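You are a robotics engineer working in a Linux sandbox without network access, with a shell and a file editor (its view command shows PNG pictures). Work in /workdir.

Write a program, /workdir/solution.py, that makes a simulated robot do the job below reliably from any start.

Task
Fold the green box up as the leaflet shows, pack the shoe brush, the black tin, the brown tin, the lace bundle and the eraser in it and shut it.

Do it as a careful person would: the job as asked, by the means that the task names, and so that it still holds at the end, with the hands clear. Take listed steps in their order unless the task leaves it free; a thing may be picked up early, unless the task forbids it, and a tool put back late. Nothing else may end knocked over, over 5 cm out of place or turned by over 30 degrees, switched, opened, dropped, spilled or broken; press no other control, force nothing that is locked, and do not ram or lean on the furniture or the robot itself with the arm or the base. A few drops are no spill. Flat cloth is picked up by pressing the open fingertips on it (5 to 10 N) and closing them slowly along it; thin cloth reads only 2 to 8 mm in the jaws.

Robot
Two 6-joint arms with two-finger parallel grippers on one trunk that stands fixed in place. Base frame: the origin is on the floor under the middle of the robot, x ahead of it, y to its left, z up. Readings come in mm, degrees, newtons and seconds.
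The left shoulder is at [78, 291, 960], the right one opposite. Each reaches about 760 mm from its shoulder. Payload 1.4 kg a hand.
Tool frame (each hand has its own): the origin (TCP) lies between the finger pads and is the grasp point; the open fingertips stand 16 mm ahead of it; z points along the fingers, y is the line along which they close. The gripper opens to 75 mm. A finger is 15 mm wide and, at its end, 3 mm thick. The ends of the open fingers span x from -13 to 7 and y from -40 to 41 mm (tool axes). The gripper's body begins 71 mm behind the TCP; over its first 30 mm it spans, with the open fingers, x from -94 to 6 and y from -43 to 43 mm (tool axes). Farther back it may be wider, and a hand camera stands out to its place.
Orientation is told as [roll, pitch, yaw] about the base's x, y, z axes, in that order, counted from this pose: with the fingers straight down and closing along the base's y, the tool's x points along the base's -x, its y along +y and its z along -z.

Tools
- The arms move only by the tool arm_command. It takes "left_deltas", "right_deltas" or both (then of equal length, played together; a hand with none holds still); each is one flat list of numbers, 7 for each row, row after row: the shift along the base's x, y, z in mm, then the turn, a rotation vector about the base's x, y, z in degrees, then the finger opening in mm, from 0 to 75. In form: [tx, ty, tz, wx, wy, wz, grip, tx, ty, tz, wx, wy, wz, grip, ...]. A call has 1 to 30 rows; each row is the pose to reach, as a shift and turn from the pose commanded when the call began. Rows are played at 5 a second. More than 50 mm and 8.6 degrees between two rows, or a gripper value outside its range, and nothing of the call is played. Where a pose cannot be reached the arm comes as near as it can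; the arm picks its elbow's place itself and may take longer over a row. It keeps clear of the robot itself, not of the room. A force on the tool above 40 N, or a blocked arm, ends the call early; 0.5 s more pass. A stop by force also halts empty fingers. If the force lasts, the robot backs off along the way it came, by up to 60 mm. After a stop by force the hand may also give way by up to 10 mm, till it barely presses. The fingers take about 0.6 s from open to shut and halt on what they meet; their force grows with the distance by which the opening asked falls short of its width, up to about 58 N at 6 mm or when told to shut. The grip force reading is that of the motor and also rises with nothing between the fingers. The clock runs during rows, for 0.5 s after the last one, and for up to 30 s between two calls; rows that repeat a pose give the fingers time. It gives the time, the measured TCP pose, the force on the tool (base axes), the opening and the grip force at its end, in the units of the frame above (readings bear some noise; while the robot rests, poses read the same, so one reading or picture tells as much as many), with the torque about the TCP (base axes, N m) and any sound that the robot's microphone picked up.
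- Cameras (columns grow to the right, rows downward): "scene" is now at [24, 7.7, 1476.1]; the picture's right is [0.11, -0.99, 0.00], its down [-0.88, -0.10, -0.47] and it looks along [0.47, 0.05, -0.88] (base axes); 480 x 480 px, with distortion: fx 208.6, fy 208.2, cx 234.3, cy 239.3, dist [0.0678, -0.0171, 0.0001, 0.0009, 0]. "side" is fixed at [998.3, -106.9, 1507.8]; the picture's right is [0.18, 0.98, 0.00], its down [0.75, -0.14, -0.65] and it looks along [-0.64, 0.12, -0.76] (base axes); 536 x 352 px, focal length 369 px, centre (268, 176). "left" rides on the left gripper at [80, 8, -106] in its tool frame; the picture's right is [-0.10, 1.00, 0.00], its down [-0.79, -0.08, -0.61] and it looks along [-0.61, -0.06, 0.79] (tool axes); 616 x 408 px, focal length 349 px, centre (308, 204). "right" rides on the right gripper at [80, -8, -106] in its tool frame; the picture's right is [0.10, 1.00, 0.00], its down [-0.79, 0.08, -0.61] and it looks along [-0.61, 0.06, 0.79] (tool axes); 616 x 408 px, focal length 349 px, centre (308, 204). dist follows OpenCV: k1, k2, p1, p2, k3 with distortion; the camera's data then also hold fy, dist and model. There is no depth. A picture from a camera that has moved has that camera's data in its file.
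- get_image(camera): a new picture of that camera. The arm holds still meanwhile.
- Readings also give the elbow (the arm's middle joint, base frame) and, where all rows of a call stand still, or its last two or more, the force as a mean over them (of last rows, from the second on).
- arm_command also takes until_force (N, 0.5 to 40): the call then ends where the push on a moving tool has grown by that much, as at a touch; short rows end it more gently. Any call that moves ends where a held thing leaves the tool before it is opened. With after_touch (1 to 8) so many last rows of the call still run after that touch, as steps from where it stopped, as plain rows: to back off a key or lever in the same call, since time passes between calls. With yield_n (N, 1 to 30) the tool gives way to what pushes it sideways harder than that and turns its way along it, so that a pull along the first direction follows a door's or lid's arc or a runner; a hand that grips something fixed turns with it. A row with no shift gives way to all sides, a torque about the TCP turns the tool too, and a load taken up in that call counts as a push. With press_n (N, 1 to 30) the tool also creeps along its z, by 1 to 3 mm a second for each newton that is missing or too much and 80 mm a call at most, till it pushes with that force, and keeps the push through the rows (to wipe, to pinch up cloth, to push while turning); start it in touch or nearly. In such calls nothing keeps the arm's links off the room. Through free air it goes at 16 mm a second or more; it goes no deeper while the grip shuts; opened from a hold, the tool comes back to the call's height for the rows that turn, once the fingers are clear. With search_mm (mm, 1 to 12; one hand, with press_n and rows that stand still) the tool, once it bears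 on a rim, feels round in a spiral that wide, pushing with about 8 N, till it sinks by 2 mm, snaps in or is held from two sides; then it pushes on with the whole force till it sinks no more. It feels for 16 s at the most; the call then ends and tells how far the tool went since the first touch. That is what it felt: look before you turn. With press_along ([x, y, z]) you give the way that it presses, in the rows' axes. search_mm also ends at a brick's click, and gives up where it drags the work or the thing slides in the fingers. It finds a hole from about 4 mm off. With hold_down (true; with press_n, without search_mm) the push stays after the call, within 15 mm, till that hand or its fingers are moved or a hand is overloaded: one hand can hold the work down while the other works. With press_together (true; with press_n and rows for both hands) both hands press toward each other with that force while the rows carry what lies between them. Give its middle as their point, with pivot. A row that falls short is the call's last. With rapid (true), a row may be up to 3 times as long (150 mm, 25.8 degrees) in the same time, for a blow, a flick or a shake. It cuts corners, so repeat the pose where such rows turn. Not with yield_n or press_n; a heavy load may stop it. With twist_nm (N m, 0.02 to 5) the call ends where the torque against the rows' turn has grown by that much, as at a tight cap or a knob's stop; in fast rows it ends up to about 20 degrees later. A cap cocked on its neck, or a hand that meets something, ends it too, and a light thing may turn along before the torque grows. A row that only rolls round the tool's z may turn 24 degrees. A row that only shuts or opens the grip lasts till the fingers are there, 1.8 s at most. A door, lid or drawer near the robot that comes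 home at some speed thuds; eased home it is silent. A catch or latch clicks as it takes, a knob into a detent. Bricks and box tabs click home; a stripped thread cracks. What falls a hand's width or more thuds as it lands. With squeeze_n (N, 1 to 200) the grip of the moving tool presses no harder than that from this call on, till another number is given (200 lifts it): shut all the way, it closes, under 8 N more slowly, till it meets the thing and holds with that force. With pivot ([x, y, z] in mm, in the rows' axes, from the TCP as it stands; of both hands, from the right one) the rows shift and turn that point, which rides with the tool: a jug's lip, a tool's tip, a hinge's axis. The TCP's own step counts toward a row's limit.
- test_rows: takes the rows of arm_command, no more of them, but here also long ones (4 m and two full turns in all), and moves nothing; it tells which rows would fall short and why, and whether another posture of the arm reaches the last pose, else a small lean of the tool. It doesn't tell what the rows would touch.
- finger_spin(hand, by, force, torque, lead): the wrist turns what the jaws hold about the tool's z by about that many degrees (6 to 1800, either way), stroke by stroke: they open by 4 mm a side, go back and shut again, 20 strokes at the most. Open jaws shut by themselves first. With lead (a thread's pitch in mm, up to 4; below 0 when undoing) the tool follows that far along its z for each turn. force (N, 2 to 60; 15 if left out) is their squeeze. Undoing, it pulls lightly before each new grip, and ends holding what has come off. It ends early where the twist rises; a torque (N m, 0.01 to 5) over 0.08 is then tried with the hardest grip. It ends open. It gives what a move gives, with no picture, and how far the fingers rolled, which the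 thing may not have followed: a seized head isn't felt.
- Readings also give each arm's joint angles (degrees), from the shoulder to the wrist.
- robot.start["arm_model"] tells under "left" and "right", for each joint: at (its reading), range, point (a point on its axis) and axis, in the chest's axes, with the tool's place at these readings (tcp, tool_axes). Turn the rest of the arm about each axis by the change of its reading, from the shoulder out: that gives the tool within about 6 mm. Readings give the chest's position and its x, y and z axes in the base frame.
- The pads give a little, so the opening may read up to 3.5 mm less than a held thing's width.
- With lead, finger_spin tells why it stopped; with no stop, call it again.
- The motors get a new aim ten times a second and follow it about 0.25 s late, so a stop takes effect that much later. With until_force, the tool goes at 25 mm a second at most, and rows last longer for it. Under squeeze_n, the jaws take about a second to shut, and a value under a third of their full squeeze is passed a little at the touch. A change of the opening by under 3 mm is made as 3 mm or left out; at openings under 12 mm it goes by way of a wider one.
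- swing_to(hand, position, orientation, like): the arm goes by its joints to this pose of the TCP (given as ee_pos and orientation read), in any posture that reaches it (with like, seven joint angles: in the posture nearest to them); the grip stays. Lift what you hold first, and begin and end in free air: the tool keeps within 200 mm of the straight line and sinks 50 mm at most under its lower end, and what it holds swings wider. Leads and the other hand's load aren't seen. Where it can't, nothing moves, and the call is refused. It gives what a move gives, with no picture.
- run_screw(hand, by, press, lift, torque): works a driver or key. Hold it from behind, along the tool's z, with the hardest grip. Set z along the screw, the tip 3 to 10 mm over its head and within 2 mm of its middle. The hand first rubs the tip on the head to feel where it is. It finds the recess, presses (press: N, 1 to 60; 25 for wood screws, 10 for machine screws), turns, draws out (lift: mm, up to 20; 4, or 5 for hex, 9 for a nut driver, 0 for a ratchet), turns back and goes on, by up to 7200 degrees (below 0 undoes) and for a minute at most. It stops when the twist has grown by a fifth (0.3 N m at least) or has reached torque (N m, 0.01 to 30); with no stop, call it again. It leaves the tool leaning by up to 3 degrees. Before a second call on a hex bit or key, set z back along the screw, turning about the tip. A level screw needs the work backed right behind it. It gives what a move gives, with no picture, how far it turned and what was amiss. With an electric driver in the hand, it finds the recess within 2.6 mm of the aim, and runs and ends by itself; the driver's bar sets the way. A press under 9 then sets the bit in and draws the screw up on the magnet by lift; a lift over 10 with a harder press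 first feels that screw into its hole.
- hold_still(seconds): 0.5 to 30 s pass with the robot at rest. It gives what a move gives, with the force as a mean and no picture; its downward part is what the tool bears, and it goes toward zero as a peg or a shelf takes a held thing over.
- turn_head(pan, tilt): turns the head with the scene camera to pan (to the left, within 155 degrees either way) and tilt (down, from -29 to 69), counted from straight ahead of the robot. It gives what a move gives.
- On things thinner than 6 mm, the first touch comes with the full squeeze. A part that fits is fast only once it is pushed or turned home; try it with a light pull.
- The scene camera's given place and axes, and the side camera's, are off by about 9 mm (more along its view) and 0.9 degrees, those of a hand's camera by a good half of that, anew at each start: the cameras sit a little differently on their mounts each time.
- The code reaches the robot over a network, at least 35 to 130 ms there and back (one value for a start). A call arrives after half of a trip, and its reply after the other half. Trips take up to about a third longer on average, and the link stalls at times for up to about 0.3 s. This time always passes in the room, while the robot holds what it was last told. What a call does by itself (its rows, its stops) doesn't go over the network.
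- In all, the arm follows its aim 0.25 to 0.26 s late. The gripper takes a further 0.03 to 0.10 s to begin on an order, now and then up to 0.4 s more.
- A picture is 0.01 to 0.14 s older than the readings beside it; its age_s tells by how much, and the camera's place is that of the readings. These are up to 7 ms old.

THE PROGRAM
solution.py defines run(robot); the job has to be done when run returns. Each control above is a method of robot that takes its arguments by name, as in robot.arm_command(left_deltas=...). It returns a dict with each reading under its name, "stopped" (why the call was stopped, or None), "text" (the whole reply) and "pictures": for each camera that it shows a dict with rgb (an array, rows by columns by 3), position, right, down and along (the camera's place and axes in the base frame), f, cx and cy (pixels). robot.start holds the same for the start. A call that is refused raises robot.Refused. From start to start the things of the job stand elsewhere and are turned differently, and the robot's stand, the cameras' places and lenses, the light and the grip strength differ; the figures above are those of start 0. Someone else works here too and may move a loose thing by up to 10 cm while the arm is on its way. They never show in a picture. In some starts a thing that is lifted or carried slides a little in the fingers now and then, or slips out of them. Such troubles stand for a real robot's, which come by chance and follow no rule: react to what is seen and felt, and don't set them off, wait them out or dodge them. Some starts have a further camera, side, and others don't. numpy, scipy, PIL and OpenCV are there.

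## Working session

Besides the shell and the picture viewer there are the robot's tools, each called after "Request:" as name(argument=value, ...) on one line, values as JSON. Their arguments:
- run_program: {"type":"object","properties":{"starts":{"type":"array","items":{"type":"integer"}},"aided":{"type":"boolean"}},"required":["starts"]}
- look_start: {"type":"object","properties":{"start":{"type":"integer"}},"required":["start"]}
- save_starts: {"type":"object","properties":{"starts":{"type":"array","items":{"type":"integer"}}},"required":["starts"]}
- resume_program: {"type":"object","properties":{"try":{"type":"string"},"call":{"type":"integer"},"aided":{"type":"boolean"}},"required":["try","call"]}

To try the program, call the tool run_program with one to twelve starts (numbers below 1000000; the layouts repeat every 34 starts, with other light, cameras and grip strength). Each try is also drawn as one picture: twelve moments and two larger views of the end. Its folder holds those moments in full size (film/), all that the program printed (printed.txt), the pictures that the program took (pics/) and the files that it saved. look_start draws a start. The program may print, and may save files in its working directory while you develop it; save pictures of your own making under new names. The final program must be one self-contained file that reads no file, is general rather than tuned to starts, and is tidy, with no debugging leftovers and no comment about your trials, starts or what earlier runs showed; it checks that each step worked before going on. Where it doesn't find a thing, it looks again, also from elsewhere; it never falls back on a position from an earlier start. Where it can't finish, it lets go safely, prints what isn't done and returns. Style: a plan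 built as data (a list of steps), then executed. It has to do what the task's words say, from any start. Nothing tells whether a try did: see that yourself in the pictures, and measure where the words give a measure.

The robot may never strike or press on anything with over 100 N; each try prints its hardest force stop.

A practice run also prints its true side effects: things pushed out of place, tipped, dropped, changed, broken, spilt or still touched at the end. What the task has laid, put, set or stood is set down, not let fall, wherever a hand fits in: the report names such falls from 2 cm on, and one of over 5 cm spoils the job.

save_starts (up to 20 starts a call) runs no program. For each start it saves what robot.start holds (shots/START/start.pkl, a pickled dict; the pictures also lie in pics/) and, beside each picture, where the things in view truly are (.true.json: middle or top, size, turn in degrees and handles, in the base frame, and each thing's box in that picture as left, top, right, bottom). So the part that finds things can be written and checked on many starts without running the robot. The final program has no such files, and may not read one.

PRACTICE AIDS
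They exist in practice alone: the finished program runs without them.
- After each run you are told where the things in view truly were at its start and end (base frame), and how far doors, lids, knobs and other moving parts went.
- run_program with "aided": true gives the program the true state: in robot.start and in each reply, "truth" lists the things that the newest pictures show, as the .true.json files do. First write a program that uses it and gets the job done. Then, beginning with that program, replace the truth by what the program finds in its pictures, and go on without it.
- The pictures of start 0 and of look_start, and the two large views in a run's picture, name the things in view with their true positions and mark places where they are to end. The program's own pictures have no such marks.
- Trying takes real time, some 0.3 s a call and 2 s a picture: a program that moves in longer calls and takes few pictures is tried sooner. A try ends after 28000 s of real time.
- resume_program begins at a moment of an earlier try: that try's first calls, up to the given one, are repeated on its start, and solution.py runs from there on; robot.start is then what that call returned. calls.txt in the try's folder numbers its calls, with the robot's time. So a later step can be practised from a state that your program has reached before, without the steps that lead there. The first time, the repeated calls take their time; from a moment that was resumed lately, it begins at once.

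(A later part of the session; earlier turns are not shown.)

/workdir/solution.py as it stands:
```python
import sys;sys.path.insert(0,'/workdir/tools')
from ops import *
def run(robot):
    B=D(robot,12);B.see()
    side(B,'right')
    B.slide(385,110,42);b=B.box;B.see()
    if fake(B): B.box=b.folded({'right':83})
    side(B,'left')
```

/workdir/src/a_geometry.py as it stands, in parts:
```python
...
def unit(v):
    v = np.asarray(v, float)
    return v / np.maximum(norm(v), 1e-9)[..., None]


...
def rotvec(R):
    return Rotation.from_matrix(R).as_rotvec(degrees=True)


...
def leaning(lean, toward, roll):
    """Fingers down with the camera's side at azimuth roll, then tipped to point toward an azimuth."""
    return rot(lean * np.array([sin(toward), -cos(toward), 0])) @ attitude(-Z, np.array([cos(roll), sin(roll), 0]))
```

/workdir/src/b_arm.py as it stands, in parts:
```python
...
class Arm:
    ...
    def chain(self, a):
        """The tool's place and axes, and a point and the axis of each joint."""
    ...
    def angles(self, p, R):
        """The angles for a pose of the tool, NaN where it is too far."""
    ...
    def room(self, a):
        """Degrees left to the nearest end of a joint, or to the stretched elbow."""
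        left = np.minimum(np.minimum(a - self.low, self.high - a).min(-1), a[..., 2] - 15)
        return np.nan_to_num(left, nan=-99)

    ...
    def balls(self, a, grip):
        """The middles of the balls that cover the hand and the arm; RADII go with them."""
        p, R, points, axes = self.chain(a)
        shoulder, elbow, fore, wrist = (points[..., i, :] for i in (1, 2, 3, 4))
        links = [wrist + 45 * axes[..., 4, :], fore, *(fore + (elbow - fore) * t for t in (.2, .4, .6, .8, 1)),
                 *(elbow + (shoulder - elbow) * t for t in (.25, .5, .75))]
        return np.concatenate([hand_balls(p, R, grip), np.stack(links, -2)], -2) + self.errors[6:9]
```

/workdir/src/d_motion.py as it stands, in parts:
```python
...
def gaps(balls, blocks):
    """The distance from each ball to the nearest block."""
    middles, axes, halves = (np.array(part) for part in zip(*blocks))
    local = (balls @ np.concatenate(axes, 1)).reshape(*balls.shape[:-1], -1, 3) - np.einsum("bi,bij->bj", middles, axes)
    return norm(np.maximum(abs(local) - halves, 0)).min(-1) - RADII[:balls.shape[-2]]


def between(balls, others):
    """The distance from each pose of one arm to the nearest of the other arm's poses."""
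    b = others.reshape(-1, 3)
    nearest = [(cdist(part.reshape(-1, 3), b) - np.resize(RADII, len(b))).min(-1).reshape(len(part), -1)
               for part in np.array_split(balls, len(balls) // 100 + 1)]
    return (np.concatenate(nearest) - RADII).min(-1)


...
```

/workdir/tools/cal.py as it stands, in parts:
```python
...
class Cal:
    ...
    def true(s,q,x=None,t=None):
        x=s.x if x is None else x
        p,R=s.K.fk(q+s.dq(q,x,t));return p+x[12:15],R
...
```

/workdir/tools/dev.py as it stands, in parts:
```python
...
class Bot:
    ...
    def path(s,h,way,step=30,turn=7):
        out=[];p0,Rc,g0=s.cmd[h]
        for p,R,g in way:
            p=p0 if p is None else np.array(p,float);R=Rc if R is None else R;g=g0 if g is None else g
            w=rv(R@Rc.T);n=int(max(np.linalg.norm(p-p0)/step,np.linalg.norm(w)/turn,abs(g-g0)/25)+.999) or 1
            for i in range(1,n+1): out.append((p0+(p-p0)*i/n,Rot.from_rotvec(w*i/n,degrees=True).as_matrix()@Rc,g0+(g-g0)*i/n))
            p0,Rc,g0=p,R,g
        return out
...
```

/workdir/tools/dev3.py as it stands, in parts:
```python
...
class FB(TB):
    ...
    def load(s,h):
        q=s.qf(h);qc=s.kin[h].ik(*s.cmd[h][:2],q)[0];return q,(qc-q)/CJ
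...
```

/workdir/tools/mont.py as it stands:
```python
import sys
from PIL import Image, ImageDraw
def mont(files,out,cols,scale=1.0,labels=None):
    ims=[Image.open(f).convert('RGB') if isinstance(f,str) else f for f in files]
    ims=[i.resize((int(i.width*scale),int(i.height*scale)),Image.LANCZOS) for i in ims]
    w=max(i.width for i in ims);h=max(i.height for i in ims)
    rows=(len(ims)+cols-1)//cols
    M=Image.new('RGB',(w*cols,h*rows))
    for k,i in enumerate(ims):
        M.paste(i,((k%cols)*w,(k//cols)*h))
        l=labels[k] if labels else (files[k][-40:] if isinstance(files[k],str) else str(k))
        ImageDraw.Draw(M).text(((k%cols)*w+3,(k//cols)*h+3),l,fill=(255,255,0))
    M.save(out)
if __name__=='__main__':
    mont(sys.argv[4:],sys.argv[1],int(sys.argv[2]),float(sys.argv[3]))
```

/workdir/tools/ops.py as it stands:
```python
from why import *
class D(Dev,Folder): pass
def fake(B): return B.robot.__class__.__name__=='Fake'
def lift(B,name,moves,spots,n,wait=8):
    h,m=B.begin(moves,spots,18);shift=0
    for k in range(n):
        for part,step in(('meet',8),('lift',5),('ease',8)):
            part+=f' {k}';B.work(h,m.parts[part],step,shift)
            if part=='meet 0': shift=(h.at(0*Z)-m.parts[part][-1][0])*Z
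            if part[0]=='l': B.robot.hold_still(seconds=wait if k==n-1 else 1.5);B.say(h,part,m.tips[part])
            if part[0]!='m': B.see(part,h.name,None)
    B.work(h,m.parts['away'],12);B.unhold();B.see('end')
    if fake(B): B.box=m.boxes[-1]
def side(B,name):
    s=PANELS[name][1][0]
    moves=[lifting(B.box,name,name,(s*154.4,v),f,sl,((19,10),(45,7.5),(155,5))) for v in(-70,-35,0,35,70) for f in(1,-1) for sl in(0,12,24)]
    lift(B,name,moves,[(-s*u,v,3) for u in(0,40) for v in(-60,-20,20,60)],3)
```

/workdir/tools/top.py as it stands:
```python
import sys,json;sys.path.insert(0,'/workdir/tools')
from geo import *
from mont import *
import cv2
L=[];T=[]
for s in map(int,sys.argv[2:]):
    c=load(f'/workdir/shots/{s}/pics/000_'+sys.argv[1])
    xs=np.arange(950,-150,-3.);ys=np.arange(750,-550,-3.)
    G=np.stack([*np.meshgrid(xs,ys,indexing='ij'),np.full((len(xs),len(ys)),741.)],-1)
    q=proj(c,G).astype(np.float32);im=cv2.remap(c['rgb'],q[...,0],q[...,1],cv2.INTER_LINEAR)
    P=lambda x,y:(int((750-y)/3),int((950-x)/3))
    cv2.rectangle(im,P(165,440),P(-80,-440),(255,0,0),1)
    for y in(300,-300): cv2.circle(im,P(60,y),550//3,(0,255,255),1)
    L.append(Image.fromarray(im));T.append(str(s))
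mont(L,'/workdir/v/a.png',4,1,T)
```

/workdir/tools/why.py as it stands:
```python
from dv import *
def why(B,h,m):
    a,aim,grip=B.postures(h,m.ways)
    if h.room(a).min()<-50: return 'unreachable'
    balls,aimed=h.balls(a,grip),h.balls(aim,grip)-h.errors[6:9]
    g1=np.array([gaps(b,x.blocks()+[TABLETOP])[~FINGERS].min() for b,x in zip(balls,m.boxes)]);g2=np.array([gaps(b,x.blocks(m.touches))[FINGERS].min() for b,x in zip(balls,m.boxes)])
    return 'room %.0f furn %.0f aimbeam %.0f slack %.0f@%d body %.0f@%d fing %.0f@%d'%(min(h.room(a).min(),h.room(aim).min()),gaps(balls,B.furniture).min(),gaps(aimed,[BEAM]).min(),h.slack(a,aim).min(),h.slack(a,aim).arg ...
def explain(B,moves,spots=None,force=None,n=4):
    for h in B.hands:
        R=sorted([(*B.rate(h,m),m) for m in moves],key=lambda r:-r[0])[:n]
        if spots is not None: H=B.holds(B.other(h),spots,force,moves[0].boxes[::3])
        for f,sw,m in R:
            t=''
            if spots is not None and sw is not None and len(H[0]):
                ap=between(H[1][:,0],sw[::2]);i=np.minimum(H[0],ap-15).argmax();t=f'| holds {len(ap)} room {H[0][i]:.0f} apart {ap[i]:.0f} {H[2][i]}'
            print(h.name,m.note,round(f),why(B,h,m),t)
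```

```bash
cd /workdir; cat tools/cal.py tools/flat.py tools/geo.py; cat shots/12/pics/*scene.true.json | head -80
```

```text
import numpy as np,cv2
from kin import *
from scipy.optimize import least_squares
M=lambda c:np.stack([c['right'],c['down'],c['along']],1)
def rvm(w): return Rot.from_rotvec(w,degrees=True).as_matrix()
def torque(K,q):
    p,R,P,A,F=K.chain(q)
    ms=[(1.5,1,(P[1]+P[2])/2),(1.0,2,(P[2]+P[3])/2),(.5,3,P[4]),(.4,4,P[5]),(.7,5,p+R@[-40,0,-100])]
    return np.array([sum(np.cross((c-P[j])/1000,[0,0,-9.8*m])@A[j] for m,k,c in ms if k>=j) for j in range(6)])
from scipy.ndimage import map_coordinates
RIM=np.array([(6.5,6,-2),(6.5,2.6,14.8),(6.5,1.8,16),(6.5,.2,16),(-5.5,0,16),(-24,0,-2.5)])
def tips(ims,cp,cR,c0,dbg=None):
    out=[]
    P=lambda X:(lambda d:d[...,:2]/d[...,2:]*c0['f']+[c0['cx']-.5,c0['cy']-.5])((X-cp)@cR)
    f=[cv2.GaussianBlur(np.sqrt(i[90:260].astype(np.float32)),(0,0),.8) for i in ims]
    gx=np.array([cv2.Sobel(i,-1,1,0) for i in f]).sum(3);gy=np.array([cv2.Sobel(i,-1,0,1) for i in f]).sum(3)
    for sg in(-1,1):
        q=P((RIM+[0,37.5,0])*[1,sg,1])-[0,90];pts=[];ns=[]
        for a,b in zip(q[:-1],q[1:]):
            L=np.linalg.norm(b-a);n=np.array([a[1]-b[1],b[0]-a[0]])/L*sg;k=int(min(L,14))
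            for t in(np.arange(k)+.5)/k: pts.append(a+(b-a)*t);ns.append(n)
        pts=np.array(pts);ns=np.array(ns)
        def score(D):
            u=D[:,None]+pts;at=lambda g:map_coordinates(g,[u[...,1],u[...,0]],order=1)
            return np.mean([np.clip(at(a)*ns[:,0]+at(b)*ns[:,1],-30,45) for a,b in zip(gx,gy)],0).mean(1)
        best=np.zeros(2)
        for r,st in((32,1),(1.2,.15)):
            D=best+np.stack(np.meshgrid(*[np.arange(-r,r+.01,st)]*2),-1).reshape(-1,2);sc=score(D);best=D[sc.argmax()]
        if dbg is not None: dbg.append((pts+best+[0,90],sc.max()))
        out.append(P(np.array([6.5,sg*38.5,16]))+best)
    return np.array(out)
FLEX=np.array([0,.05,.02,.3,.3,0]);LASH=np.array([0,0,0,.15,.15,.3])
class Cal:
    def __init__(s,K): s.K=K;s.x=np.zeros(27)
    def dq(s,q,x,t=None):
        t=torque(s.K,q) if t is None else t
        return x[:6]+(FLEX+x[15:21])*t+(LASH+x[21:27])*np.tanh(t*10)
    def true(s,q,x=None,t=None):
        x=s.x if x is None else x
        p,R=s.K.fk(q+s.dq(q,x,t));return p+x[12:15],R
    def read(s,p,R,q):
        qt,e=s.K.ik(p-s.x[12:15],R,q+s.dq(q,s.x));q=qt-s.dq(qt-s.x[:6],s.x)
        return (*s.K.fk(q),q,e)
    def cam(s,pt,Rt,x=None):
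        x=s.x if x is None else x
        return pt+Rt@(s.cp+x[6:9]),Rt@rvm(x[9:12])@s.cR
    def fit(s,D,ims,c0):
        K=s.K;Q=[K.ik(p,R,q)[0] for h,q,p,R,c,F in D];T=[torque(K,q) for q in Q]
        s.cp=np.mean([R.T@(c['position']-p) for h,q,p,R,c,F in D],0);s.cR=Rot.from_matrix([R.T@M(c) for h,q,p,R,c,F in D]).mean().as_matrix()
        tc=-s.cR.T@s.cp;s.dbg=[];tp=tips(ims,s.cp,s.cR,c0,s.dbg)
        def res(x,raw=False):
            out=[]
            for d,q,t in zip(D,Q,T):
                cp,cR=s.cam(*s.true(q,x,t),x);k=d[5]['cam']
                out.append(np.r_[cp+cR@tc-k['position']-M(k)@tc,rv(cR@M(k).T)*3])
            cp,cR=s.cam(np.zeros(3),np.eye(3),x);d=(np.array([[6.5,-38.5,16],[6.5,38.5,16]])-cp)@cR
            e=(d[:,:2]/d[:,2:]*c0['f']+[c0['cx']-.5,c0['cy']-.5]-tp).ravel()
            if raw: return np.array(out),e
            return np.r_[np.ravel(out)/.8,e/.5,x[:6]/3,x[6:9]/4,x[9:12]/.5,x[12:15]/12,x[15:21]/[.01,.04,.04,.2,.2,.01],x[21:27]/.15]
        s.x=least_squares(res,s.x,loss='soft_l1',f_scale=2).x;return res(s.x,True)
import numpy as np,cv2
from geo import proj
from scipy.spatial.transform import Rotation as Rot
from scipy.ndimage import map_coordinates
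from scipy.optimize import least_squares
half=[(0,-203.3),(40,-203.3),(41,-206.3),(72,-206.3),(73,-203.3),(95.5,-203.3),(98.3,-151.5),(101.5,-145),(104.5,-148),(143,-148),(152.3,-129),(152.3,-88),(154.4,-88),(154.4,88),(152.3,88),(152.3,129),(143,148),(104.5,148),(97,150),(106,152.5),(113,157),(124,169),(132,181.5),(141.7,200),(141.7,293.5),(97,310.5),(97,317.5),(92,317.5),(80,362),(0,362)]
def samples(step=4):
    P=[];N=[];I=[]
    for sg in(1,-1):
        for k,(a,b) in enumerate(zip(half[:-1],half[1:])):
            a=np.array(a,float)*[sg,1];b=np.array(b,float)*[sg,1];L=np.linalg.norm(b-a)
            if L<12: continue
            n=np.array([b[1]-a[1],a[0]-b[0]])/L*sg
            for t in np.arange(4,L-3,step): P.append(a+(b-a)*t/L);N.append(n);I.append(k)
    return np.array(P),np.array(N),np.array(I)
CP=np.array([(s*101.5,v) for s in(1,-1) for v in range(-78,80,6)]+[(s*97,v) for s in(1,-1) for v in range(160,305,6)]+[(u,v) for v in(91.5,144.5,317.5) for u in range(-85,86,6)]+[(u,-91.5) for u in range(-30,31,6)],float)
CN=np.array([(1,0) if abs(p[0])>90 else (0,1) for p in CP],float)
def moved(c,x,ctr):
    R=Rot.from_rotvec(x[3:]/300).as_matrix();c=dict(c)
    c['position']=R@(c['position']-ctr)+ctr+x[:3]
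    for k in('right','down','along'): c[k]=R@c[k]
    return c
def fit(c,ctr,yaw,rngs=(25,15,10,6,4,3,3),coarse=True,z=743.):
    a=np.radians(yaw);A=np.array([[np.cos(a),-np.sin(a)],[np.sin(a),np.cos(a)]])
    P,N,I=samples();W=lambda p:np.concatenate([p@A.T+ctr[:2],np.full(p.shape[:-1]+(1,),z)],-1)
    f=c['rgb'].astype(np.float32)+4;g=np.log(f[...,1]/f[...,0]);lum=np.log(f[...,1])
    ctr3=np.array([ctr[0],ctr[1],z]);sm=cv2.blur(f,(3,3))
    wood=((np.log(sm[...,0]/sm[...,2])>0.25)&(sm[...,0]>70)&(sm[...,0]>sm[...,1])).astype(float)
    grn=((np.log(sm[...,1]/sm[...,0])>0.2)&(sm[...,1]>40)&(sm[...,1]>sm[...,2])).astype(float)
    lim=np.array(g.shape[::-1])-2
    at=lambda im,q:map_coordinates(im,[q[...,1],q[...,0]],order=1)
    x=np.zeros(6)
    if coarse:
        U,V=np.meshgrid(np.arange(-230,230,2.),np.arange(-280,440,2.));G=W(np.stack([U,V],-1))
        m=at(grn-wood,proj(c,G))*((G-c['position'])@c['along']>30)
        T=np.zeros(U.shape,np.float32);poly=np.array(half+[(-u,v) for u,v in half[::-1]])
        cv2.fillPoly(T,[np.int32((poly+[230,280])/2)],1);T=(2*T-1)[30:-30,30:-30]
        s=cv2.matchTemplate(m.astype(np.float32),T,cv2.TM_CCORR);j,i=np.unravel_index(s.argmax(),s.shape)
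        x[:2]=-A@np.array([i-30,j-30])*2
    for rng in rngs:
        cc=moved(c,x,ctr3);t=np.linspace(-rng-3,rng+3,int(4*rng+13))
        q=proj(cc,W(P[:,None]+N[:,None]*t[:,None]))
        ok=((W(P)-cc['position'])@cc['along']>30)
        ins=((q>1)&(q<lim)).all(2)
        v=at(g,q);d=(v[:,:-12]-v[:,12:])*(at(wood,q)[:,12:]>.5)*(at(grn,q)[:,:-12]>.5)*ins[:,12:]*ins[:,:-12]
        d=cv2.blur(d,(7,1))*(d>0)
        k=d.argmax(1);i=np.arange(len(P));ok&=d[i,k]>0.2
        seg=v[i[:,None],k[:,None]+np.arange(13)];fr=np.clip((seg-seg[:,-1:])/(seg[:,:1]-seg[:,-1:]+1e-9),0,1).sum(1)-.5
        te=t[k]+fr*(t[1]-t[0])
        PP,NN,TE,II=P[ok],N[ok],te[ok],I[ok]
        if rng<=6:
            t=np.linspace(-8,8,33);T=np.stack([-CN[:,1],CN[:,0]],1)
            q=proj(cc,W(CP[:,None,None]+CN[:,None,None]*t[:,None,None]+T[:,None,None]*np.arange(-3,4.)[:,None]))
            o=(at(grn,q).min((1,2))>.9)&((W(CP)-cc['position'])@cc['along']>30)
            v=cv2.GaussianBlur(at(lum,q).mean(2),(9,1),2.5,sigmaY=.01);d=(v[:,:-16]+v[:,16:])/2-v[:,8:-8];k=d[:,1:-1].argmax(1)+1;i=np.arange(len(CP))
            o&=d[i,k]>.03;tc=t[8+k]+.25*(d[i,k+1]-d[i,k-1])/np.maximum(2*d[i,k]-d[i,k+1]-d[i,k-1],1e-3)
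            PP,NN,TE,II=np.r_[PP,CP[o]],np.r_[NN,CN[o]],np.r_[TE,tc[o]],np.r_[II,100+np.round(abs(CP[o]*CN[o]).sum(1))]
        if len(PP)<30: return None
        e=proj(cc,W(PP+NN*TE[:,None]));T=np.stack([-NN[:,1],NN[:,0]],1)
        tt=(proj(cc,W(PP+T))-proj(cc,W(PP)));n=np.stack([tt[:,1],-tt[:,0]],1);n/=np.linalg.norm(n,axis=1)[:,None]
        r=least_squares(lambda x:np.r_[((proj(moved(c,x,ctr3),W(PP))-e)*n).sum(1),x/30],x,loss='soft_l1',f_scale=rng/6);x=r.x
    return dict(cam=moved(c,x,ctr3),n=len(PP),med=np.median(abs(r.fun[:-6])),x=x,P=W(PP),e=e,nn=n,te=TE,I=II,sd=np.sqrt(np.diag(np.linalg.inv(r.jac.T@r.jac)))*.5)
import numpy as np, cv2
def ray(c,u,v):
    x=(u-c['cx'])/c['f']; y=(v-c['cy'])/c.get('fy',c['f'])
    if 'dist' in c:
        K=np.array([[c['f'],0,c['cx']],[0,c['fy'],c['cy']],[0,0,1.]])
        x,y=cv2.undistortPoints(np.array([[[u,v]]],float),K,np.array(c['dist'],float)).ravel()
    return np.array(c['along'])+x*np.array(c['right'])+y*np.array(c['down'])
def onz(c,u,v,z):
    r=ray(c,u,v);p=np.array(c['position']);return p+r*(z-p[2])/r[2]
import json
from PIL import Image
def load(path):
    c=json.load(open(path+'.json'))
    for k in('position','right','down','along'): c[k]=np.array(c[k],float)
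    c['rgb']=np.array(Image.open(path+'.png').convert('RGB'));return c
def proj(c,P):
    d=np.asarray(P,float)-c['position']
    z=d@c['along'];x=d@c['right']/z;y=d@c['down']/z
    if 'dist' in c:
        k1,k2,p1,p2,k3=c['dist'];r=x*x+y*y;g=1+k1*r+k2*r*r+k3*r**3
        x,y=x*g+2*p1*x*y+p2*(r+2*x*x),y*g+p1*(r+2*y*y)+2*p2*x*y
    return np.stack([c['cx']+c['f']*x,c['cy']+c.get('fy',c['f'])*y],-1)
def rect(c,ctr,yaw,ur,vr,s=2,z=743):
    a=np.radians(yaw);U,V=np.meshgrid(np.arange(ur[0],ur[1],1/s),np.arange(vr[1],vr[0],-1/s))
    P=np.stack([ctr[0]+U*np.cos(a)-V*np.sin(a),ctr[1]+U*np.sin(a)+V*np.cos(a),0*U+z],-1)
    q=proj(c,P).astype(np.float32)
    return cv2.remap(c['rgb'],q[...,0],q[...,1],cv2.INTER_CUBIC)
def grid(im,ur,vr,s,step=50):
    im=im.copy()
    for u in range(-400,400,step):
        for v in range(-400,500,step):
            x,y=int((u-ur[0])*s),int((vr[1]-v)*s)
            cv2.drawMarker(im,(x,y),(255,0,0),cv2.MARKER_CROSS,6)
            if u%100==0 and v%100==0: cv2.putText(im,f'{u},{v}',(x+3,y-3),0,0.35,(255,255,0))
    return im
{"time_s": 0.0, "things": [{"name": "green box", "centre": [339.0, 81.0, 741.0], "size": [203.0, 183.0, 3.0], "yaw": 39.0, "tilt": 0, "foot_top_z": [740.0, 743.0], "box": [177, 230, 245, 295]}, {"name": "shoe brush", "centre": [586.0, -159.0, 760.0], "size": [110.0, 34.0, 23.0], "yaw": -49.0, "tilt": 0, "foot_top_z": [749.0, 772.0], "box": [254, 196, 274, 214]}, {"name": "green box inside", "top": [338.0, 82.0, 743.0], "size": [176.0, 146.0], "yaw": 39.0}, {"name": "black tin", "centre": [628.0, -63.0, 759.0], "size": [55.0, 55.0, 20.0], "yaw": -49.0, "tilt": 0, "foot_top_z": [749.0, 769.0], "box": [236, 193, 248, 204]}, {"name": "brown tin", "centre": [687.0, -131.0, 759.0], "size": [55.0, 55.0, 20.0], "yaw": -49.0, "tilt":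 0, "foot_top_z": [749.0, 769.0], "box": [250, 182, 262, 194]}, {"name": "lace bundle", "centre": [484.0, -194.0, 758.0], "size": [74.0, 24.0, 17.0], "yaw": -49.0, "tilt": 0, "foot_top_z": [749.0, 766.0], "box": [269, 217, 282, 230]}, {"name": "eraser", "centre": [548.0, -268.0, 759.0], "size": [30.0, 50.0, 20.0], "yaw": -49.0, "tilt": 0, "foot_top_z": [749.0, 769.0], "box": [283, 204, 297, 217]}, {"name": "green box left side", "centre": [239.0, 0.0, 741.0], "moves": "turns", "axis": [-0.63, 0.78, 0.0], "pivot": [260.0, 17.0, 741.0], "now": 0.0, "shut_open": [90.0, 0.0], "box": [209, 263, 254, 298]}, {"name": "green box back wall", "centre": [264.0, 173.0, 741.0], "moves": "turns", "axis": [0.78, 0.63, 0.0], "pivot": [281.0, 152.0, 741.0], "now": -0.0, "shut_open": [90.0, 0.0], "box": [165, 256, 209, 300]}, {"name": "green box left back ear", "centre": [165.0, 92.0, 741.0], "handles": [[159.0, 116.0, 741.0]], "moves": "turns", "axis": [0.78, 0.63, 0.0], "pivot": [183.0, 69.0, 741.0], "now": 0.0, "shut_open": [90.0, 0.0]}, {"name": "green box left front ear", "centre": [313.0, -91.0, 741.0], "handles": [[335.0, -102.0, 741.0]], "moves": "turns", "axis": [-0.78, -0.63, 0.0], "pivot": [294.0, -69.0, 741.0], "now": -0.0, "shut_open": [90.0, 0.0], "box": [245, 255, 262, 273]}, {"name": "green box front wall", "centre": [413.0, -11.0, 741.0], "moves": "turns", "axis": [-0.78, -0.63, 0.0], "pivot": [396.0, 10.0, 741.0], "now": -0.0, "shut_open": [90.0, 0.0], "box": [213, 224, 255, 263]}, {"name": "green box right side", "centre": [438.0, 161.0, 741.0], "moves": "turns", "axis": [0.63, -0.78, 0.0], "pivot": [418.0, 145.0, 741.0], "now": 0.0, "shut_open": [90.0, 0.0], "box": [171, 230, 213, 256]}, {"name": "green box right back ear", "centre": [364.0, 253.0, 741.0], "handles": [[347.0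, 268.0, 741.0]], "moves": "turns", "axis": [0.78, 0.63, 0.0], "pivot": [383.0, 230.0, 741.0], "now": 0.0, "shut_open": [90.0, 0.0], "box": [159, 247, 177, 264]}, {"name": "green box lid", "centre": [193.0, 261.0, 741.0], "moves": "turns", "axis": [0.78, 0.63, 0.0], "pivot": [248.0, 193.0, 741.0], "now": 0.0, "shut_open": [90.0, 0.0], "box": [124, 265, 192, 304]}, {"name": "green box wall top", "centre": [432.0, -34.0, 741.0], "moves": "turns", "axis": [-0.78, -0.63, 0.0], "pivot": [429.0, -32.0, 741.0], "now": -0.0, "shut_open": [90.0, 0.0], "box": [223, 223, 255, 254]}]}
```

View /workdir/start0/pics/000_scene.png

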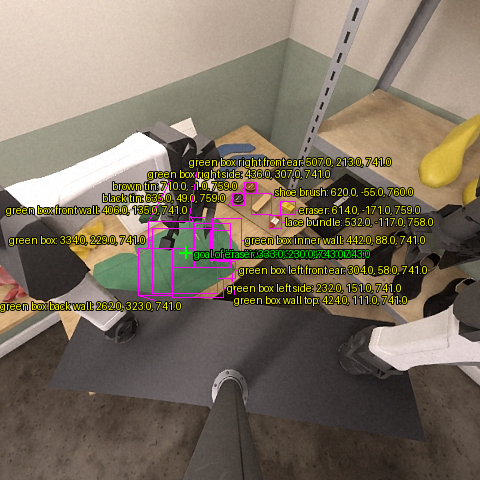

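```bash
cd /workdir; rm -f states/[0-9]*.pkl; python3 tools/top.py side 0 4 5 10 12 14 20 27; ls runs/033_start12 | head -30; cat runs/033_start12/calls.txt | cut -c1-100 | tail -12
```

```text
calls.txt
film
film.png
p001.pkl
p002.pkl
p003.pkl
p004.pkl
p005.pkl
p006.pkl
p007.pkl
p008.pkl
p009.pkl
pics
printed.txt
solution.py
26 59.9 s get_image
27 67.6 s arm_command
28 70.4 s arm_command
29 71.3 s arm_command
30 75.8 s arm_command
31 78.7 s arm_command
32 85.3 s arm_command
33 86.1 s arm_command
34 88.0 s arm_command
35 90.4 s arm_command
36 92.7 s arm_command
37 92.8 s get_image
```

View /workdir/shots/12/pics/000_side.png

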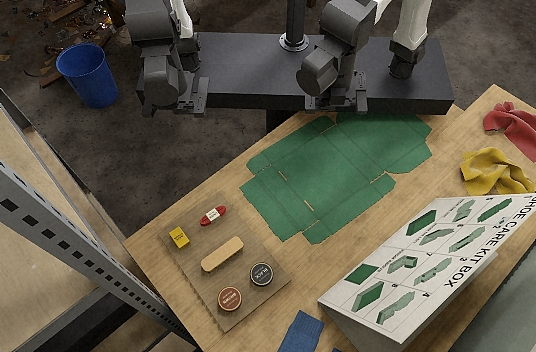

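```bash
cd /workdir; python3 - <<'E'
import json,glob
for s in range(34):
    T={}
    for f in glob.glob(f'shots/{s}/pics/*.true.json'):
        T.update({x['name']:x for x in json.load(open(f))['things']})
    b=T['green box'];br=T.get('shoe brush')
    import numpy as np
    a=np.radians(b['yaw']);A=np.array([[np.cos(a),-np.sin(a)],[np.sin(a),np.cos(a)]])
    print(s,b['centre'][:2],b['yaw'],'brush',br and br['centre'][:2],br and br['yaw'],br and ((np.array(br['centre'][:2])-b['centre'][:2])@A).round(),'side' if glob.glob(f'shots/{s}/pics/*side.png') else '-', [ (n[:5],T[n]['centre'][:2]) for n in ('brown tin','eraser') if n in T])
E
ls shots/0/pics; python3 tools/top.py side 0 4 5 10 12 14 2>&1 | tail -1
```

```text
0 [334.0, 229.0] 37.0 brush [620.0, -55.0] -33.0 [  57. -399.] side [('brown', [710.0, -1.0]), ('erase', [614.0, -171.0])]
1 [345.0, 188.0] 59.0 brush [599.0, -74.0] -45.0 [ -94. -353.] side [('brown', [698.0, -39.0]), ('erase', [569.0, -186.0])]
2 [299.0, 164.0] 66.0 brush [590.0, -86.0] -47.0 [-110. -368.] side [('brown', [691.0, -54.0]), ('erase', [557.0, -196.0])]
3 [342.0, 208.0] 81.0 brush [614.0, -18.0] -44.0 [-181. -304.] side [('brown', [712.0, 19.0]), ('erase', [586.0, -130.0])]
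4 [358.0, 151.0] 46.0 brush [638.0, -108.0] -44.0 [   8. -381.] side [('brown', [737.0, -71.0]), ('erase', [611.0, -221.0])]
5 [292.0, 162.0] 47.0 brush [493.0, -93.0] -44.0 [ -49. -321.] side [('brown', [592.0, -56.0]), ('erase', [466.0, -205.0])]
6 [277.0, 279.0] 46.0 brush [518.0, -6.0] -65.0 [ -38. -371.] side [('brown', [623.0, -7.0]), ('erase', [452.0, -101.0])]
7 [278.0, 148.0] 39.0 brush [539.0, -106.0] -53.0 [  43. -362.] side [('brown', [641.0, -84.0]), ('erase', [494.0, -212.0])]
8 [257.0, 241.0] 38.0 brush [519.0, -1.0] 142.0 [  57. -352.] side [('brown', [425.0, -48.0]), ('erase', [534.0, 114.0])]
9 [286.0, 204.0] 24.0 brush [560.0, -6.0] -45.0 [ 165. -303.] side [('brown', [658.0, 30.0]), ('erase', [531.0, -118.0])]
10 [317.0, 124.0] 35.0 brush [559.0, -90.0] -44.0 [  75. -314.] side [('brown', [657.0, -52.0]), ('erase', [532.0, -202.0])]
11 [309.0, 212.0] 77.0 brush [602.0, -10.0] -57.0 [-150. -335.] side [('brown', [706.0, 3.0]), ('erase', [549.0, -113.0])]
12 [339.0, 81.0] 39.0 brush [586.0, -159.0] -49.0 [  41. -342.] side [('brown', [687.0, -131.0]), ('erase', [548.0, -268.0])]
13 [299.0, 150.0] 67.0 brush [566.0, -87.0] -35.0 [-114. -338.] side [('brown', [658.0, -35.0]), ('erase', [556.0, -202.0])]
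14 [450.0, -56.0] 8.0 brush [464.0, -441.0] -104.0 [ -40. -383.] side [('brown', [545.0, -508.0]), ('erase', [353.0, -472.0])]
15 [284.0, 300.0] 30.0 brush [572.0, 39.0] -38.0 [ 119. -370.] side [('brown', [666.0, 86.0]), ('erase', [556.0, -75.0])]
16 [375.0, 205.0] 68.0 brush [632.0, -10.0] -47.0 [-103. -319.] side [('brown', [732.0, 22.0]), ('erase', [599.0, -121.0])]
17 [313.0, 106.0] 23.0 brush [615.0, -148.0] -59.0 [ 179. -352.] side [('brown', [720.0, -138.0]), ('erase', [559.0, -250.0])]
18 [284.0, 136.0] 44.0 brush [586.0, -142.0] 148.0 [  24. -410.] side [('brown', [497.0, -198.0]), ('erase', [590.0, -26.0])]
19 [373.0, 213.0] 41.0 brush [633.0, -10.0] -34.0 [  50. -339.] side [('brown', [723.0, 43.0]), ('erase', [625.0, -126.0])]
20 [303.0, 166.0] 43.0 brush [563.0, -101.0] -37.0 [   8. -373.] side [('brown', [656.0, -53.0]), ('erase', [548.0, -216.0])]
21 [316.0, 191.0] 45.0 brush [597.0, -79.0] -57.0 [   8. -390.] side [('brown', [701.0, -66.0]), ('erase', [544.0, -182.0])]
22 [359.0, 224.0] 34.0 brush [605.0, -8.0] -43.0 [  74. -330.] side [('brown', [703.0, 31.0]), ('erase', [580.0, -121.0])]
23 [353.0, 249.0] 80.0 brush [593.0, -32.0] -62.0 [-235. -285.] side [('brown', [698.0, -28.0]), ('erase', [532.0, -130.0])]
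24 [308.0, 225.0] 40.0 brush [538.0, 10.0] 130.0 [  38. -313.] side [('brown', [436.0, -17.0]), ('erase', [577.0, 119.0])]
25 [345.0, 99.0] 52.0 brush [574.0, -162.0] -39.0 [ -65. -341.] side [('brown', [669.0, -116.0]), ('erase', [557.0, -277.0])]
26 [324.0, 155.0] 67.0 brush [550.0, -111.0] 133.0 [-157. -312.] side [('brown', [450.0, -143.0]), ('erase', [582.0, 0.0])]
27 [357.0, 279.0] 64.0 brush [596.0, 60.0] -39.0 [ -92. -311.] side [('brown', [691.0, 105.0]), ('erase', [578.0, -54.0])]
28 [332.0, 198.0] 38.0 brush [600.0, -8.0] -54.0 [  84. -327.] side [('brown', [703.0, 12.0]), ('erase', [553.0, -113.0])]
29 [271.0, 227.0] 37.0 brush [533.0, 28.0] -40.0 [  89. -317.] side [('brown', [629.0, 72.0]), ('erase', [514.0, -86.0])]
30 [315.0, 129.0] 47.0 brush [538.0, -125.0] -52.0 [ -34. -336.] side [('brown', [640.0, -101.0]), ('erase', [495.0, -232.0])]
31 [398.0, 189.0] 49.0 brush [585.0, -57.0] -44.0 [ -63. -303.] side [('brown', [683.0, -19.0]), ('erase', [558.0, -169.0])]
32 [375.0, 257.0] 58.0 brush [588.0, -21.0] -43.0 [-123. -328.] side [('brown', [686.0, 17.0]), ('erase', [561.0, -133.0])]
33 [287.0, 140.0] 52.0 brush [558.0, -110.0] -40.0 [ -30. -367.] side [('brown', [653.0, -66.0]), ('erase', [538.0, -224.0])]
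000_left.json
000_left.png
000_left.true.json
000_right.json
000_right.png
000_right.true.json
000_scene.json
000_scene.png
000_scene.true.json
000_side.json
000_side.png
000_side.true.json
```

```bash
cd /workdir; tail -12 runs/033_start12/printed.txt | cut -c1-400; grep -h -i "other arm\|robot's body" runs/*/printed.txt | cut -c1-300 | sort | uniq -c | head; grep -l test_rows runs/*/solution.py
```

```text
  File "/workdir/tools/ops.py", line 17, in side
    lift(B,name,moves,[(-s*u,v,3) for u in(0,40) for v in(-60,-20,20,60)],3)
    ~~~~^^^^^^^^^^^^^^^^^^^^^^^^^^^^^^^^^^^^^^^^^^^^^^^^^^^^^^^^^^^^^^^^^^^^
  File "/workdir/tools/ops.py", line 5, in lift
    h,m=B.begin(moves,spots,18);shift=0;print(B.hold[1][0])
        ~~~~~~~^^^^^^^^^^^^^^^^
  File "/workdir/src/f_folding.py", line 175, in begin
    hand, move, hold = self.choose(moves, spots, -press * Z - .7 * forces[norm(forces).argmax()])
                       ~~~~~~~~~~~^^^^^^^^^^^^^^^^^^^^^^^^^^^^^^^^^^^^^^^^^^^^^^^^^^^^^^^^^^^^^^^
  File "/workdir/src/f_folding.py", line 153, in choose
    raise Trouble("the hands find no room to work")
dv.Trouble: the hands find no room to work
      1    !! None ["right hand out of reach, approached as far as the arm can: row 21 (row 21: the arm would meet the robot's body; short by 9.0 mm and 0.0 degrees)"]
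      1    !! None ['left hand out of reach, approached as far as the arm can: row 1 (row 1: the arm would meet the other arm; short by 22.0 mm and 6.0 degrees)']
      1    !! None ['left hand out of reach, approached as far as the arm can: row 1 (row 1: the arm would meet the other arm; short by 30.0 mm and 2.0 degrees)']
      1    !! None ['left hand out of reach, approached as far as the arm can: row 1 (row 1: the arm would meet the other arm; short by 40.0 mm and 2.0 degrees)']
      1    !! None ['left hand out of reach, approached as far as the arm can: row 2 (row 2: the arm would meet the other arm; short by 8.0 mm and 0.0 degrees)']
      1    !! None ['left hand out of reach, approached as far as the arm can: row 3 (row 3: the arm would meet the other arm; short by 20.0 mm and 0.0 degrees)']
      1    !! None ['left hand out of reach, approached as far as the arm can: row 3 (row 3: the arm would meet the other arm; short by 4.0 mm and 0.0 degrees)']
      1    !! ["right hand out of reach, approached as far as the arm can: row 1 (row 1: the arm would meet the robot's body; short by 12.0 mm and 2.0 degrees)"]
      1    !! ["right hand out of reach, approached as far as the arm can: row 1 (row 1: the arm would meet the robot's body; short by 2.0 mm and 5.0 degrees)"]
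      1    !! ['right hand out of reach, approached as far as the arm can: row 1 (row 1: the arm would meet the other arm; short by 29.0 mm and 0.0 degrees)']
runs/003_start0/solution.py
```

```bash
cd /workdir; cat > solution.py <<'E'
import sys;sys.path.insert(0,'/workdir/tools')
from ops import *
def run(robot):
    B=D(robot,12);rng=np.random.default_rng(1);out=[]
    P0={h:h.chain(h.command)[:2] for h in B.hands}
    for h in B.hands: h.errors*=0
    while len(out)<1500:
        c=np.array([rng.uniform(260,480),rng.uniform(-80,200),rng.uniform(760,860)]);A=[]
        for h in B.hands:
            R=leaning(rng.uniform(0,45),rng.uniform(0,360),rng.uniform(0,360));A.append(h.angles(c+rng.normal(size=3)*[70,70,30],R))
        if min(h.room(a) for h,a in zip(B.hands,A))<5: continue
        g=rng.choice([0,50],2);bl=[h.balls(a,float(x)) for h,a,x in zip(B.hands,A,g)]
        d=between(bl[0][None],bl[1][None])[0];bm=min(gaps(b,[BEAM]).min() for b in bl)
        if not -15<d<60 or bm<25: continue
        k={}
        for h,a,x in zip(B.hands,A,g):
            p,R=h.chain(a)[:2];k[h.name+'_deltas']=np.r_[p-P0[h][0],rotvec(R@P0[h][1].T),x].tolist()
        try: t=robot.test_rows(**k)['text']
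        except robot.Refused as e: t='refused '+str(e)
        out.append((A,g,d,t))
        if len(out)<8: print(round(d),t)
    pickle.dump((out,B.hands),open('tests.pkl','wb'))
E
```

```text
(no output)
```

Request:
run_program(starts=[12], aided=true)

```text
start 12: the program ran to its end; ended at 186 s after 1500 calls; force stops 0; side effects: none; picture: runs/034_start12/film.png
truly, at the start (base frame, mm): green box middle [339.0, 81.0, 741.0], turned 39.0 degrees; shoe brush middle [586.0, -159.0, 760.0], turned -49.0 degrees; green box inside top [338.0, 82.0, 743.0], turned 39.0 degrees; black tin middle [628.0, -63.0, 759.0], turned -49.0 degrees; brown tin middle [687.0, -131.0, 759.0], turned -49.0 degrees; lace bundle middle [484.0, -194.0, 758.0], turned -49.0 degrees; eraser middle [548.0, -268.0, 759.0], turned -49.0 degrees; green box left side middle [239.0, 0.0, 741.0], turned to 0.0 degrees (shut 90.0, open 0.0); green box back wall middle [264.0, 173.0, 741.0], turned to -0.0 degrees (shut 90.0, open 0.0); green box left back ear middle [165.0, 92.0, 741.0], turned to 0.0 degrees (shut 90.0, open 0.0); green box left front ear middle [313.0, -91.0, 741.0], turned to -0.0 degrees (shut 90.0, open 0.0); green box front wall middle [413.0, -11.0, 741.0], turned to -0.0 degrees (shut 90.0, open 0.0); green box right side middle [438.0, 161.0, 741.0], turned to 0.0 degrees (shut 90.0, open 0.0); green box right back ear middle [364.0, 253.0, 741.0], turned to 0.0 degrees (shut 90.0, open 0.0); green box lid middle [193.0, 261.0, 741.0], turned to 0.0 degrees (shut 90.0, open 0.0); green box wall top middle [432.0, -34.0, 741.0], turned to -0.0 degrees (shut 90.0, open 0.0)
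truly, at the end (base frame, mm): green box middle [339.0, 81.0, 741.0], turned 39.0 degrees; shoe brush middle [586.0, -159.0, 760.0], turned -49.0 degrees; green box inside top [338.0, 82.0, 743.0], turned 39.0 degrees; black tin middle [628.0, -63.0, 759.0], turned -49.0 degrees; brown tin middle [687.0, -131.0, 759.0], turned -49.0 degrees; lace bundle middle [484.0, -194.0, 758.0], turned -49.0 degrees; eraser middle [548.0, -268.0, 759.0], turned -49.0 degrees; green box left side middle [239.0, 0.0, 741.0], turned to 0.0 degrees (shut 90.0, open 0.0); green box back wall middle [264.0, 173.0, 741.0], turned to -0.0 degrees (shut 90.0, open 0.0); green box left back ear middle [165.0, 92.0, 741.0], turned to 0.0 degrees (shut 90.0, open 0.0); green box left front ear middle [313.0, -91.0, 741.0], turned to -0.0 degrees (shut 90.0, open 0.0); green box front wall middle [413.0, -11.0, 741.0], turned to -0.0 degrees (shut 90.0, open 0.0); green box right side middle [438.0, 161.0, 741.0], turned to 0.0 degrees (shut 90.0, open 0.0); green box right back ear middle [364.0, 253.0, 741.0], turned to 0.0 degrees (shut 90.0, open 0.0); green box lid middle [193.0, 261.0, 741.0], turned to 0.0 degrees (shut 90.0, open 0.0); green box wall top middle [432.0, -34.0, 741.0], turned to -0.0 degrees (shut 90.0, open 0.0)
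truly, parts that move: green box left side turns from 90 (shut) to 0 (open) degrees: 0 at the start, 0 to 0 on the way, 0 at the end; green box back wall turns from 90 (shut) to 0 (open) degrees: -0 at the start, -0 to -0 on the way, -0 at the end; green box left back ear turns from 90 (shut) to 0 (open) degrees: 0 at the start, 0 to 0 on the way, 0 at the end; green box left front ear turns from 90 (shut) to 0 (open) degrees: -0 at the start, -0 to -0 on the way, -0 at the end; green box front wall turns from 90 (shut) to 0 (open) degrees: -0 at the start, -0 to -0 on the way, -0 at the end; green box right side turns from 90 (shut) to 0 (open) degrees: 0 at the start, 0 to 0 on the way, 0 at the end; green box right back ear turns from 90 (shut) to 0 (open) degrees: 0 at the start, 0 to 0 on the way, 0 at the end; green box lid turns from 90 (shut) to 0 (open) degrees: 0 at the start, 0 to 0 on the way, 0 at the end
31 left hand would fall short: row 1 (row 1: the arm would meet the other arm; short by 190.0 mm and 78.0 degrees; another posture of the arm reaches the last pose)
right hand would fall short: row 1 (row 1: the arm would meet the other arm; short by 164.0 mm and 95.0 degrees; no clear posture reaches the last pose from here; it does with the tool turned by [-3.0, -26.0, 14.0] degrees about the base axes)
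3 every row is in reach
17 every row is in reach
-11 right hand would fall short: row 1 (row 1: the arm would meet the other arm; short by 28.0 mm and 3.0 degrees; no clear posture reaches the last pose from here)
47 every row is in reach
-7 right hand would fall short: row 1 (row 1: the arm would meet the other arm; short by 99.0 mm and 21.0 degrees; no clear posture reaches the last pose from here; it does with the tool turned by [-6.0, 14.0, 3.0] degrees about the base axes)
25 left hand would fall short: row 1 (row 1: the arm would meet the other arm; short by 100.0 mm and 47.0 degrees; another posture of the arm reaches the last pose)
```

```bash
cd /workdir; cat > /tmp/an.py <<'E'
import sys;sys.path.insert(0,'/workdir/tools')
from ops import *
out,H=pickle.load(open('/workdir/runs/034_start12/tests.pkl','rb'))
d=np.array([o[2] for o in out]);ok=np.array(['every row' in o[3] for o in out]);bad=np.array(['no clear posture' in o[3] and 'other arm' in o[3] and 'another posture' not in o[3] for o in out])
for lo in range(-15,60,5):
    m=(d>=lo)&(d<lo+5);print(lo,m.sum(),ok[m].sum(),bad[m].sum())
import re
sm=np.array([('other arm' in o[3]) and max(map(float,re.findall(r'short by ([\d.]+) mm',o[3])))<25 for o in out])
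print(np.sort(d[sm]).round())
E
python3 /tmp/an.py
```

```text
-15 206 58 37
-10 172 55 33
-5 148 53 21
0 130 55 19
5 127 69 16
10 92 58 11
15 100 68 8
20 98 75 9
25 72 56 3
30 79 69 2
35 61 57 0
40 67 58 2
45 51 48 0
50 52 48 1
55 45 44 0
[-14. -14. -14. -14. -14. -13. -13. -12. -12. -11. -11. -10. -10.  -9.  -9.  -8.  -8.  -8.  -7.  -7.  -7.  -6.  -6.  -6.  -4.  -3.  -3.  -2.  -2.  -2.  -2.  -2.  -2.  -1.  -1.  -1.  -1.   1.   2.
   2.   3.   3.   3.   4.   4.   4.   5.   5.   7.   7.   8.   9.  10.  10.  10.  11.  11.  15.  16.  16.  17.  18.  18.  18.  18.  18.  19.  20.  21.  22.  25.  25.  45.]
```

```bash
cd /workdir; cat >> /tmp/an.py <<'E'
names=[f'f{i//2}' for i in range(18)]+['bA','bA','bB','bB','c95','c130','c168','cam','cs52','cs20','wr','fore','f.2','f.4','f.6','f.8','elb','u1','u2','u3']
from collections import Counter
def pair(o):
    bl=[h.balls(a,float(x)) for h,a,x in zip(H,o[0],o[1])];D=cdist(*bl)-RADII[:,None]-RADII;i,j=np.unravel_index(D.argmin(),D.shape);return tuple(sorted((names[i],names[j])))
print('too small',[(pair(o),round(o[2])) for o,b in zip(out,bad) if b and o[2]>10])
print('too large',Counter(pair(o) for o,b in zip(out,ok) if b and o[2]<-3).most_common(30))
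E
python3 /tmp/an.py | tail -2
```

```text
too small [(('cam', 'f6'), 28), (('wr', 'wr'), 25), (('bA', 'wr'), 16), (('bA', 'cam'), 18), (('f6', 'f8'), 42), (('wr', 'wr'), 19), (('f.6', 'fore'), 21), (('f8', 'wr'), 22), (('f8', 'f8'), 15), (('f.6', 'fore'), 13), (('f.2', 'fore'), 20), (('bA', 'f8'), 12), (('c130', 'wr'), 12), (('c168', 'cam'), 18), (('bA', 'f8'), 55), (('f.2', 'fore'), 31), (('bA', 'bB'), 23), (('cam', 'wr'), 32), (('f.4', 'fore'), 14), (('f8', 'f8'), 43), (('bA', 'bB'), 11), (('f8', 'wr'), 26), (('bB', 'fore'), 20), (('c130', 'f8'), 16), (('c168', 'wr'), 12), (('bA', 'wr'), 18), (('fore', 'wr'), 12), (('f6', 'f7'), 21), (('fore', 'wr'), 21), (('cam', 'wr'), 11), (('wr', 'wr'), 10), (('fore', 'wr'), 23), (('fore', 'wr'), 14), (('cam', 'wr'), 21), (('f.6', 'fore'), 19), (('c130', 'wr'), 14)]
too large [(('bB', 'cam'), 11), (('bA', 'cam'), 9), (('c130', 'cam'), 8), (('cam', 'cam'), 7), (('cam', 'wr'), 7), (('bA', 'f8'), 7), (('cam', 'cs20'), 7), (('cam', 'f8'), 6), (('c95', 'cam'), 6), (('f6', 'f8'), 6), (('f7', 'f8'), 5), (('cam', 'cs52'), 4), (('c168', 'cam'), 4), (('f3', 'f8'), 3), (('bA', 'bB'), 3), (('f2', 'f8'), 3), (('bA', 'f7'), 2), (('f4', 'f7'), 2), (('f1', 'f8'), 2), (('cs52', 'wr'), 2), (('f5', 'f8'), 2), (('f6', 'f7'), 2), (('bB', 'f8'), 2), (('cam', 'f7'), 2), (('wr', 'wr'), 1), (('cam', 'f4'), 1), (('bA', 'f1'), 1), (('cs52', 'f4'), 1), (('f0', 'f4'), 1), (('f.6', 'fore'), 1)]
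```

```bash
cd /workdir; cat > solution.py <<'E'
import sys,re;sys.path.insert(0,'/workdir/tools')
from ops import *
def run(robot):
    B=D(robot,12);rng=np.random.default_rng(1);out=[];L,Rr=B.hands
    P0={h:h.chain(h.command)[:2] for h in B.hands}
    for h in B.hands: h.errors*=0
    n=0
    while n<5000:
        c=np.array([rng.uniform(280,480),rng.uniform(0,220),rng.uniform(780,900)]);g=rng.choice([0,0,50,75],2)
        RL,RR=(leaning(rng.uniform(0,55),rng.uniform(0,360),rng.uniform(0,360)) for _ in 'ab');aL=L.angles(c,RL)
        if L.room(aL)<5: continue
        bL=L.balls(aL,float(g[0]))
        if gaps(bL,[BEAM]).min()<25: continue
        q=c+rng.normal(size=3)*[70,70,50];dr=unit(rng.normal(size=3)+[0,-1,.2]);t=np.arange(0,161,10.)
        aR=Rr.angles(q+t[:,None]*dr,RR+0*t[:,None,None])
        if Rr.room(aR).min()<5: continue
        bR=Rr.balls(aR,float(g[1]));d=between(bR,bL[None])
        if gaps(bR,[BEAM]).min()<25 or d[0]>-25 or d[-1]<60: continue
        k=dict(left_deltas=np.r_[c-P0[L][0],rotvec(RL@P0[L][1].T),g[0]].tolist()*2,right_deltas=sum([np.r_[p-P0[Rr][0],rotvec(RR@P0[Rr][1].T),g[1]].tolist() for p in(q+160*dr,q)],[]))
        n+=1
        try: tx=robot.test_rows(**k)['text']
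        except robot.Refused as e: tx='refused '+str(e)
        out.append((aL,q,dr,RR,g,tx))
        if len(out)<5: print(tx)
    pickle.dump((out,B.hands),open('tests.pkl','wb'))
E
```

```text
(no output)
```

Request:
run_program(starts=[12])

```text
start 12: the program crashed; ended at 0 s after 0 calls; force stops 0; side effects: none; picture: runs/035_start12/film.png
truly, at the start (base frame, mm): green box middle [339.0, 81.0, 741.0], turned 39.0 degrees; shoe brush middle [586.0, -159.0, 760.0], turned -49.0 degrees; green box inside top [338.0, 82.0, 743.0], turned 39.0 degrees; black tin middle [628.0, -63.0, 759.0], turned -49.0 degrees; brown tin middle [687.0, -131.0, 759.0], turned -49.0 degrees; lace bundle middle [484.0, -194.0, 758.0], turned -49.0 degrees; eraser middle [548.0, -268.0, 759.0], turned -49.0 degrees; green box left side middle [239.0, 0.0, 741.0], turned to 0.0 degrees (shut 90.0, open 0.0); green box back wall middle [264.0, 173.0, 741.0], turned to -0.0 degrees (shut 90.0, open 0.0); green box left back ear middle [165.0, 92.0, 741.0], turned to 0.0 degrees (shut 90.0, open 0.0); green box left front ear middle [313.0, -91.0, 741.0], turned to -0.0 degrees (shut 90.0, open 0.0); green box front wall middle [413.0, -11.0, 741.0], turned to -0.0 degrees (shut 90.0, open 0.0); green box right side middle [438.0, 161.0, 741.0], turned to 0.0 degrees (shut 90.0, open 0.0); green box right back ear middle [364.0, 253.0, 741.0], turned to 0.0 degrees (shut 90.0, open 0.0); green box lid middle [193.0, 261.0, 741.0], turned to 0.0 degrees (shut 90.0, open 0.0); green box wall top middle [432.0, -34.0, 741.0], turned to -0.0 degrees (shut 90.0, open 0.0)
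truly, at the end (base frame, mm): green box middle [339.0, 81.0, 741.0], turned 39.0 degrees; shoe brush middle [586.0, -159.0, 760.0], turned -49.0 degrees; green box inside top [338.0, 82.0, 743.0], turned 39.0 degrees; black tin middle [628.0, -63.0, 759.0], turned -49.0 degrees; brown tin middle [687.0, -131.0, 759.0], turned -49.0 degrees; lace bundle middle [484.0, -194.0, 758.0], turned -49.0 degrees; eraser middle [548.0, -268.0, 759.0], turned -49.0 degrees; green box left side middle [239.0, 0.0, 741.0], turned to 0.0 degrees (shut 90.0, open 0.0); green box back wall middle [264.0, 173.0, 741.0], turned to -0.0 degrees (shut 90.0, open 0.0); green box left back ear middle [165.0, 92.0, 741.0], turned to 0.0 degrees (shut 90.0, open 0.0); green box left front ear middle [313.0, -91.0, 741.0], turned to -0.0 degrees (shut 90.0, open 0.0); green box front wall middle [413.0, -11.0, 741.0], turned to -0.0 degrees (shut 90.0, open 0.0); green box right side middle [438.0, 161.0, 741.0], turned to 0.0 degrees (shut 90.0, open 0.0); green box right back ear middle [364.0, 253.0, 741.0], turned to 0.0 degrees (shut 90.0, open 0.0); green box lid middle [193.0, 261.0, 741.0], turned to 0.0 degrees (shut 90.0, open 0.0); green box wall top middle [432.0, -34.0, 741.0], turned to -0.0 degrees (shut 90.0, open 0.0)
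truly, parts that move: green box left side turns from 90 (shut) to 0 (open) degrees: 0 at the start, 0 to 0 on the way, 0 at the end; green box back wall turns from 90 (shut) to 0 (open) degrees: -0 at the start, -0 to -0 on the way, -0 at the end; green box left back ear turns from 90 (shut) to 0 (open) degrees: 0 at the start, 0 to 0 on the way, 0 at the end; green box left front ear turns from 90 (shut) to 0 (open) degrees: -0 at the start, -0 to -0 on the way, -0 at the end; green box front wall turns from 90 (shut) to 0 (open) degrees: -0 at the start, -0 to -0 on the way, -0 at the end; green box right side turns from 90 (shut) to 0 (open) degrees: 0 at the start, 0 to 0 on the way, 0 at the end; green box right back ear turns from 90 (shut) to 0 (open) degrees: 0 at the start, 0 to 0 on the way, 0 at the end; green box lid turns from 90 (shut) to 0 (open) degrees: 0 at the start, 0 to 0 on the way, 0 at the end
Traceback (most recent call last):
  File "solution.py", line 4, in run
    B=D(robot,12);rng=np.random.default_rng(1);out=[];L,Rr=B.hands
  File "/workdir/tools/dv.py", line 21, in __init__
    Body.__init__(s,robot);oldcal(s,n);s.box=Box(0,0,45);s.truth(robot.start)
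                                                         ~~~~~~~^^^^^^^^^^^^^
  File "/workdir/tools/dv.py", line 34, in truth
    t=r['truth'];t=t['things'] if isinstance(t,dict) else t;s.T={x['name']:x for x in t};b=s.box;f={}
      ~^^^^^^^^^
KeyError: 'truth'
```

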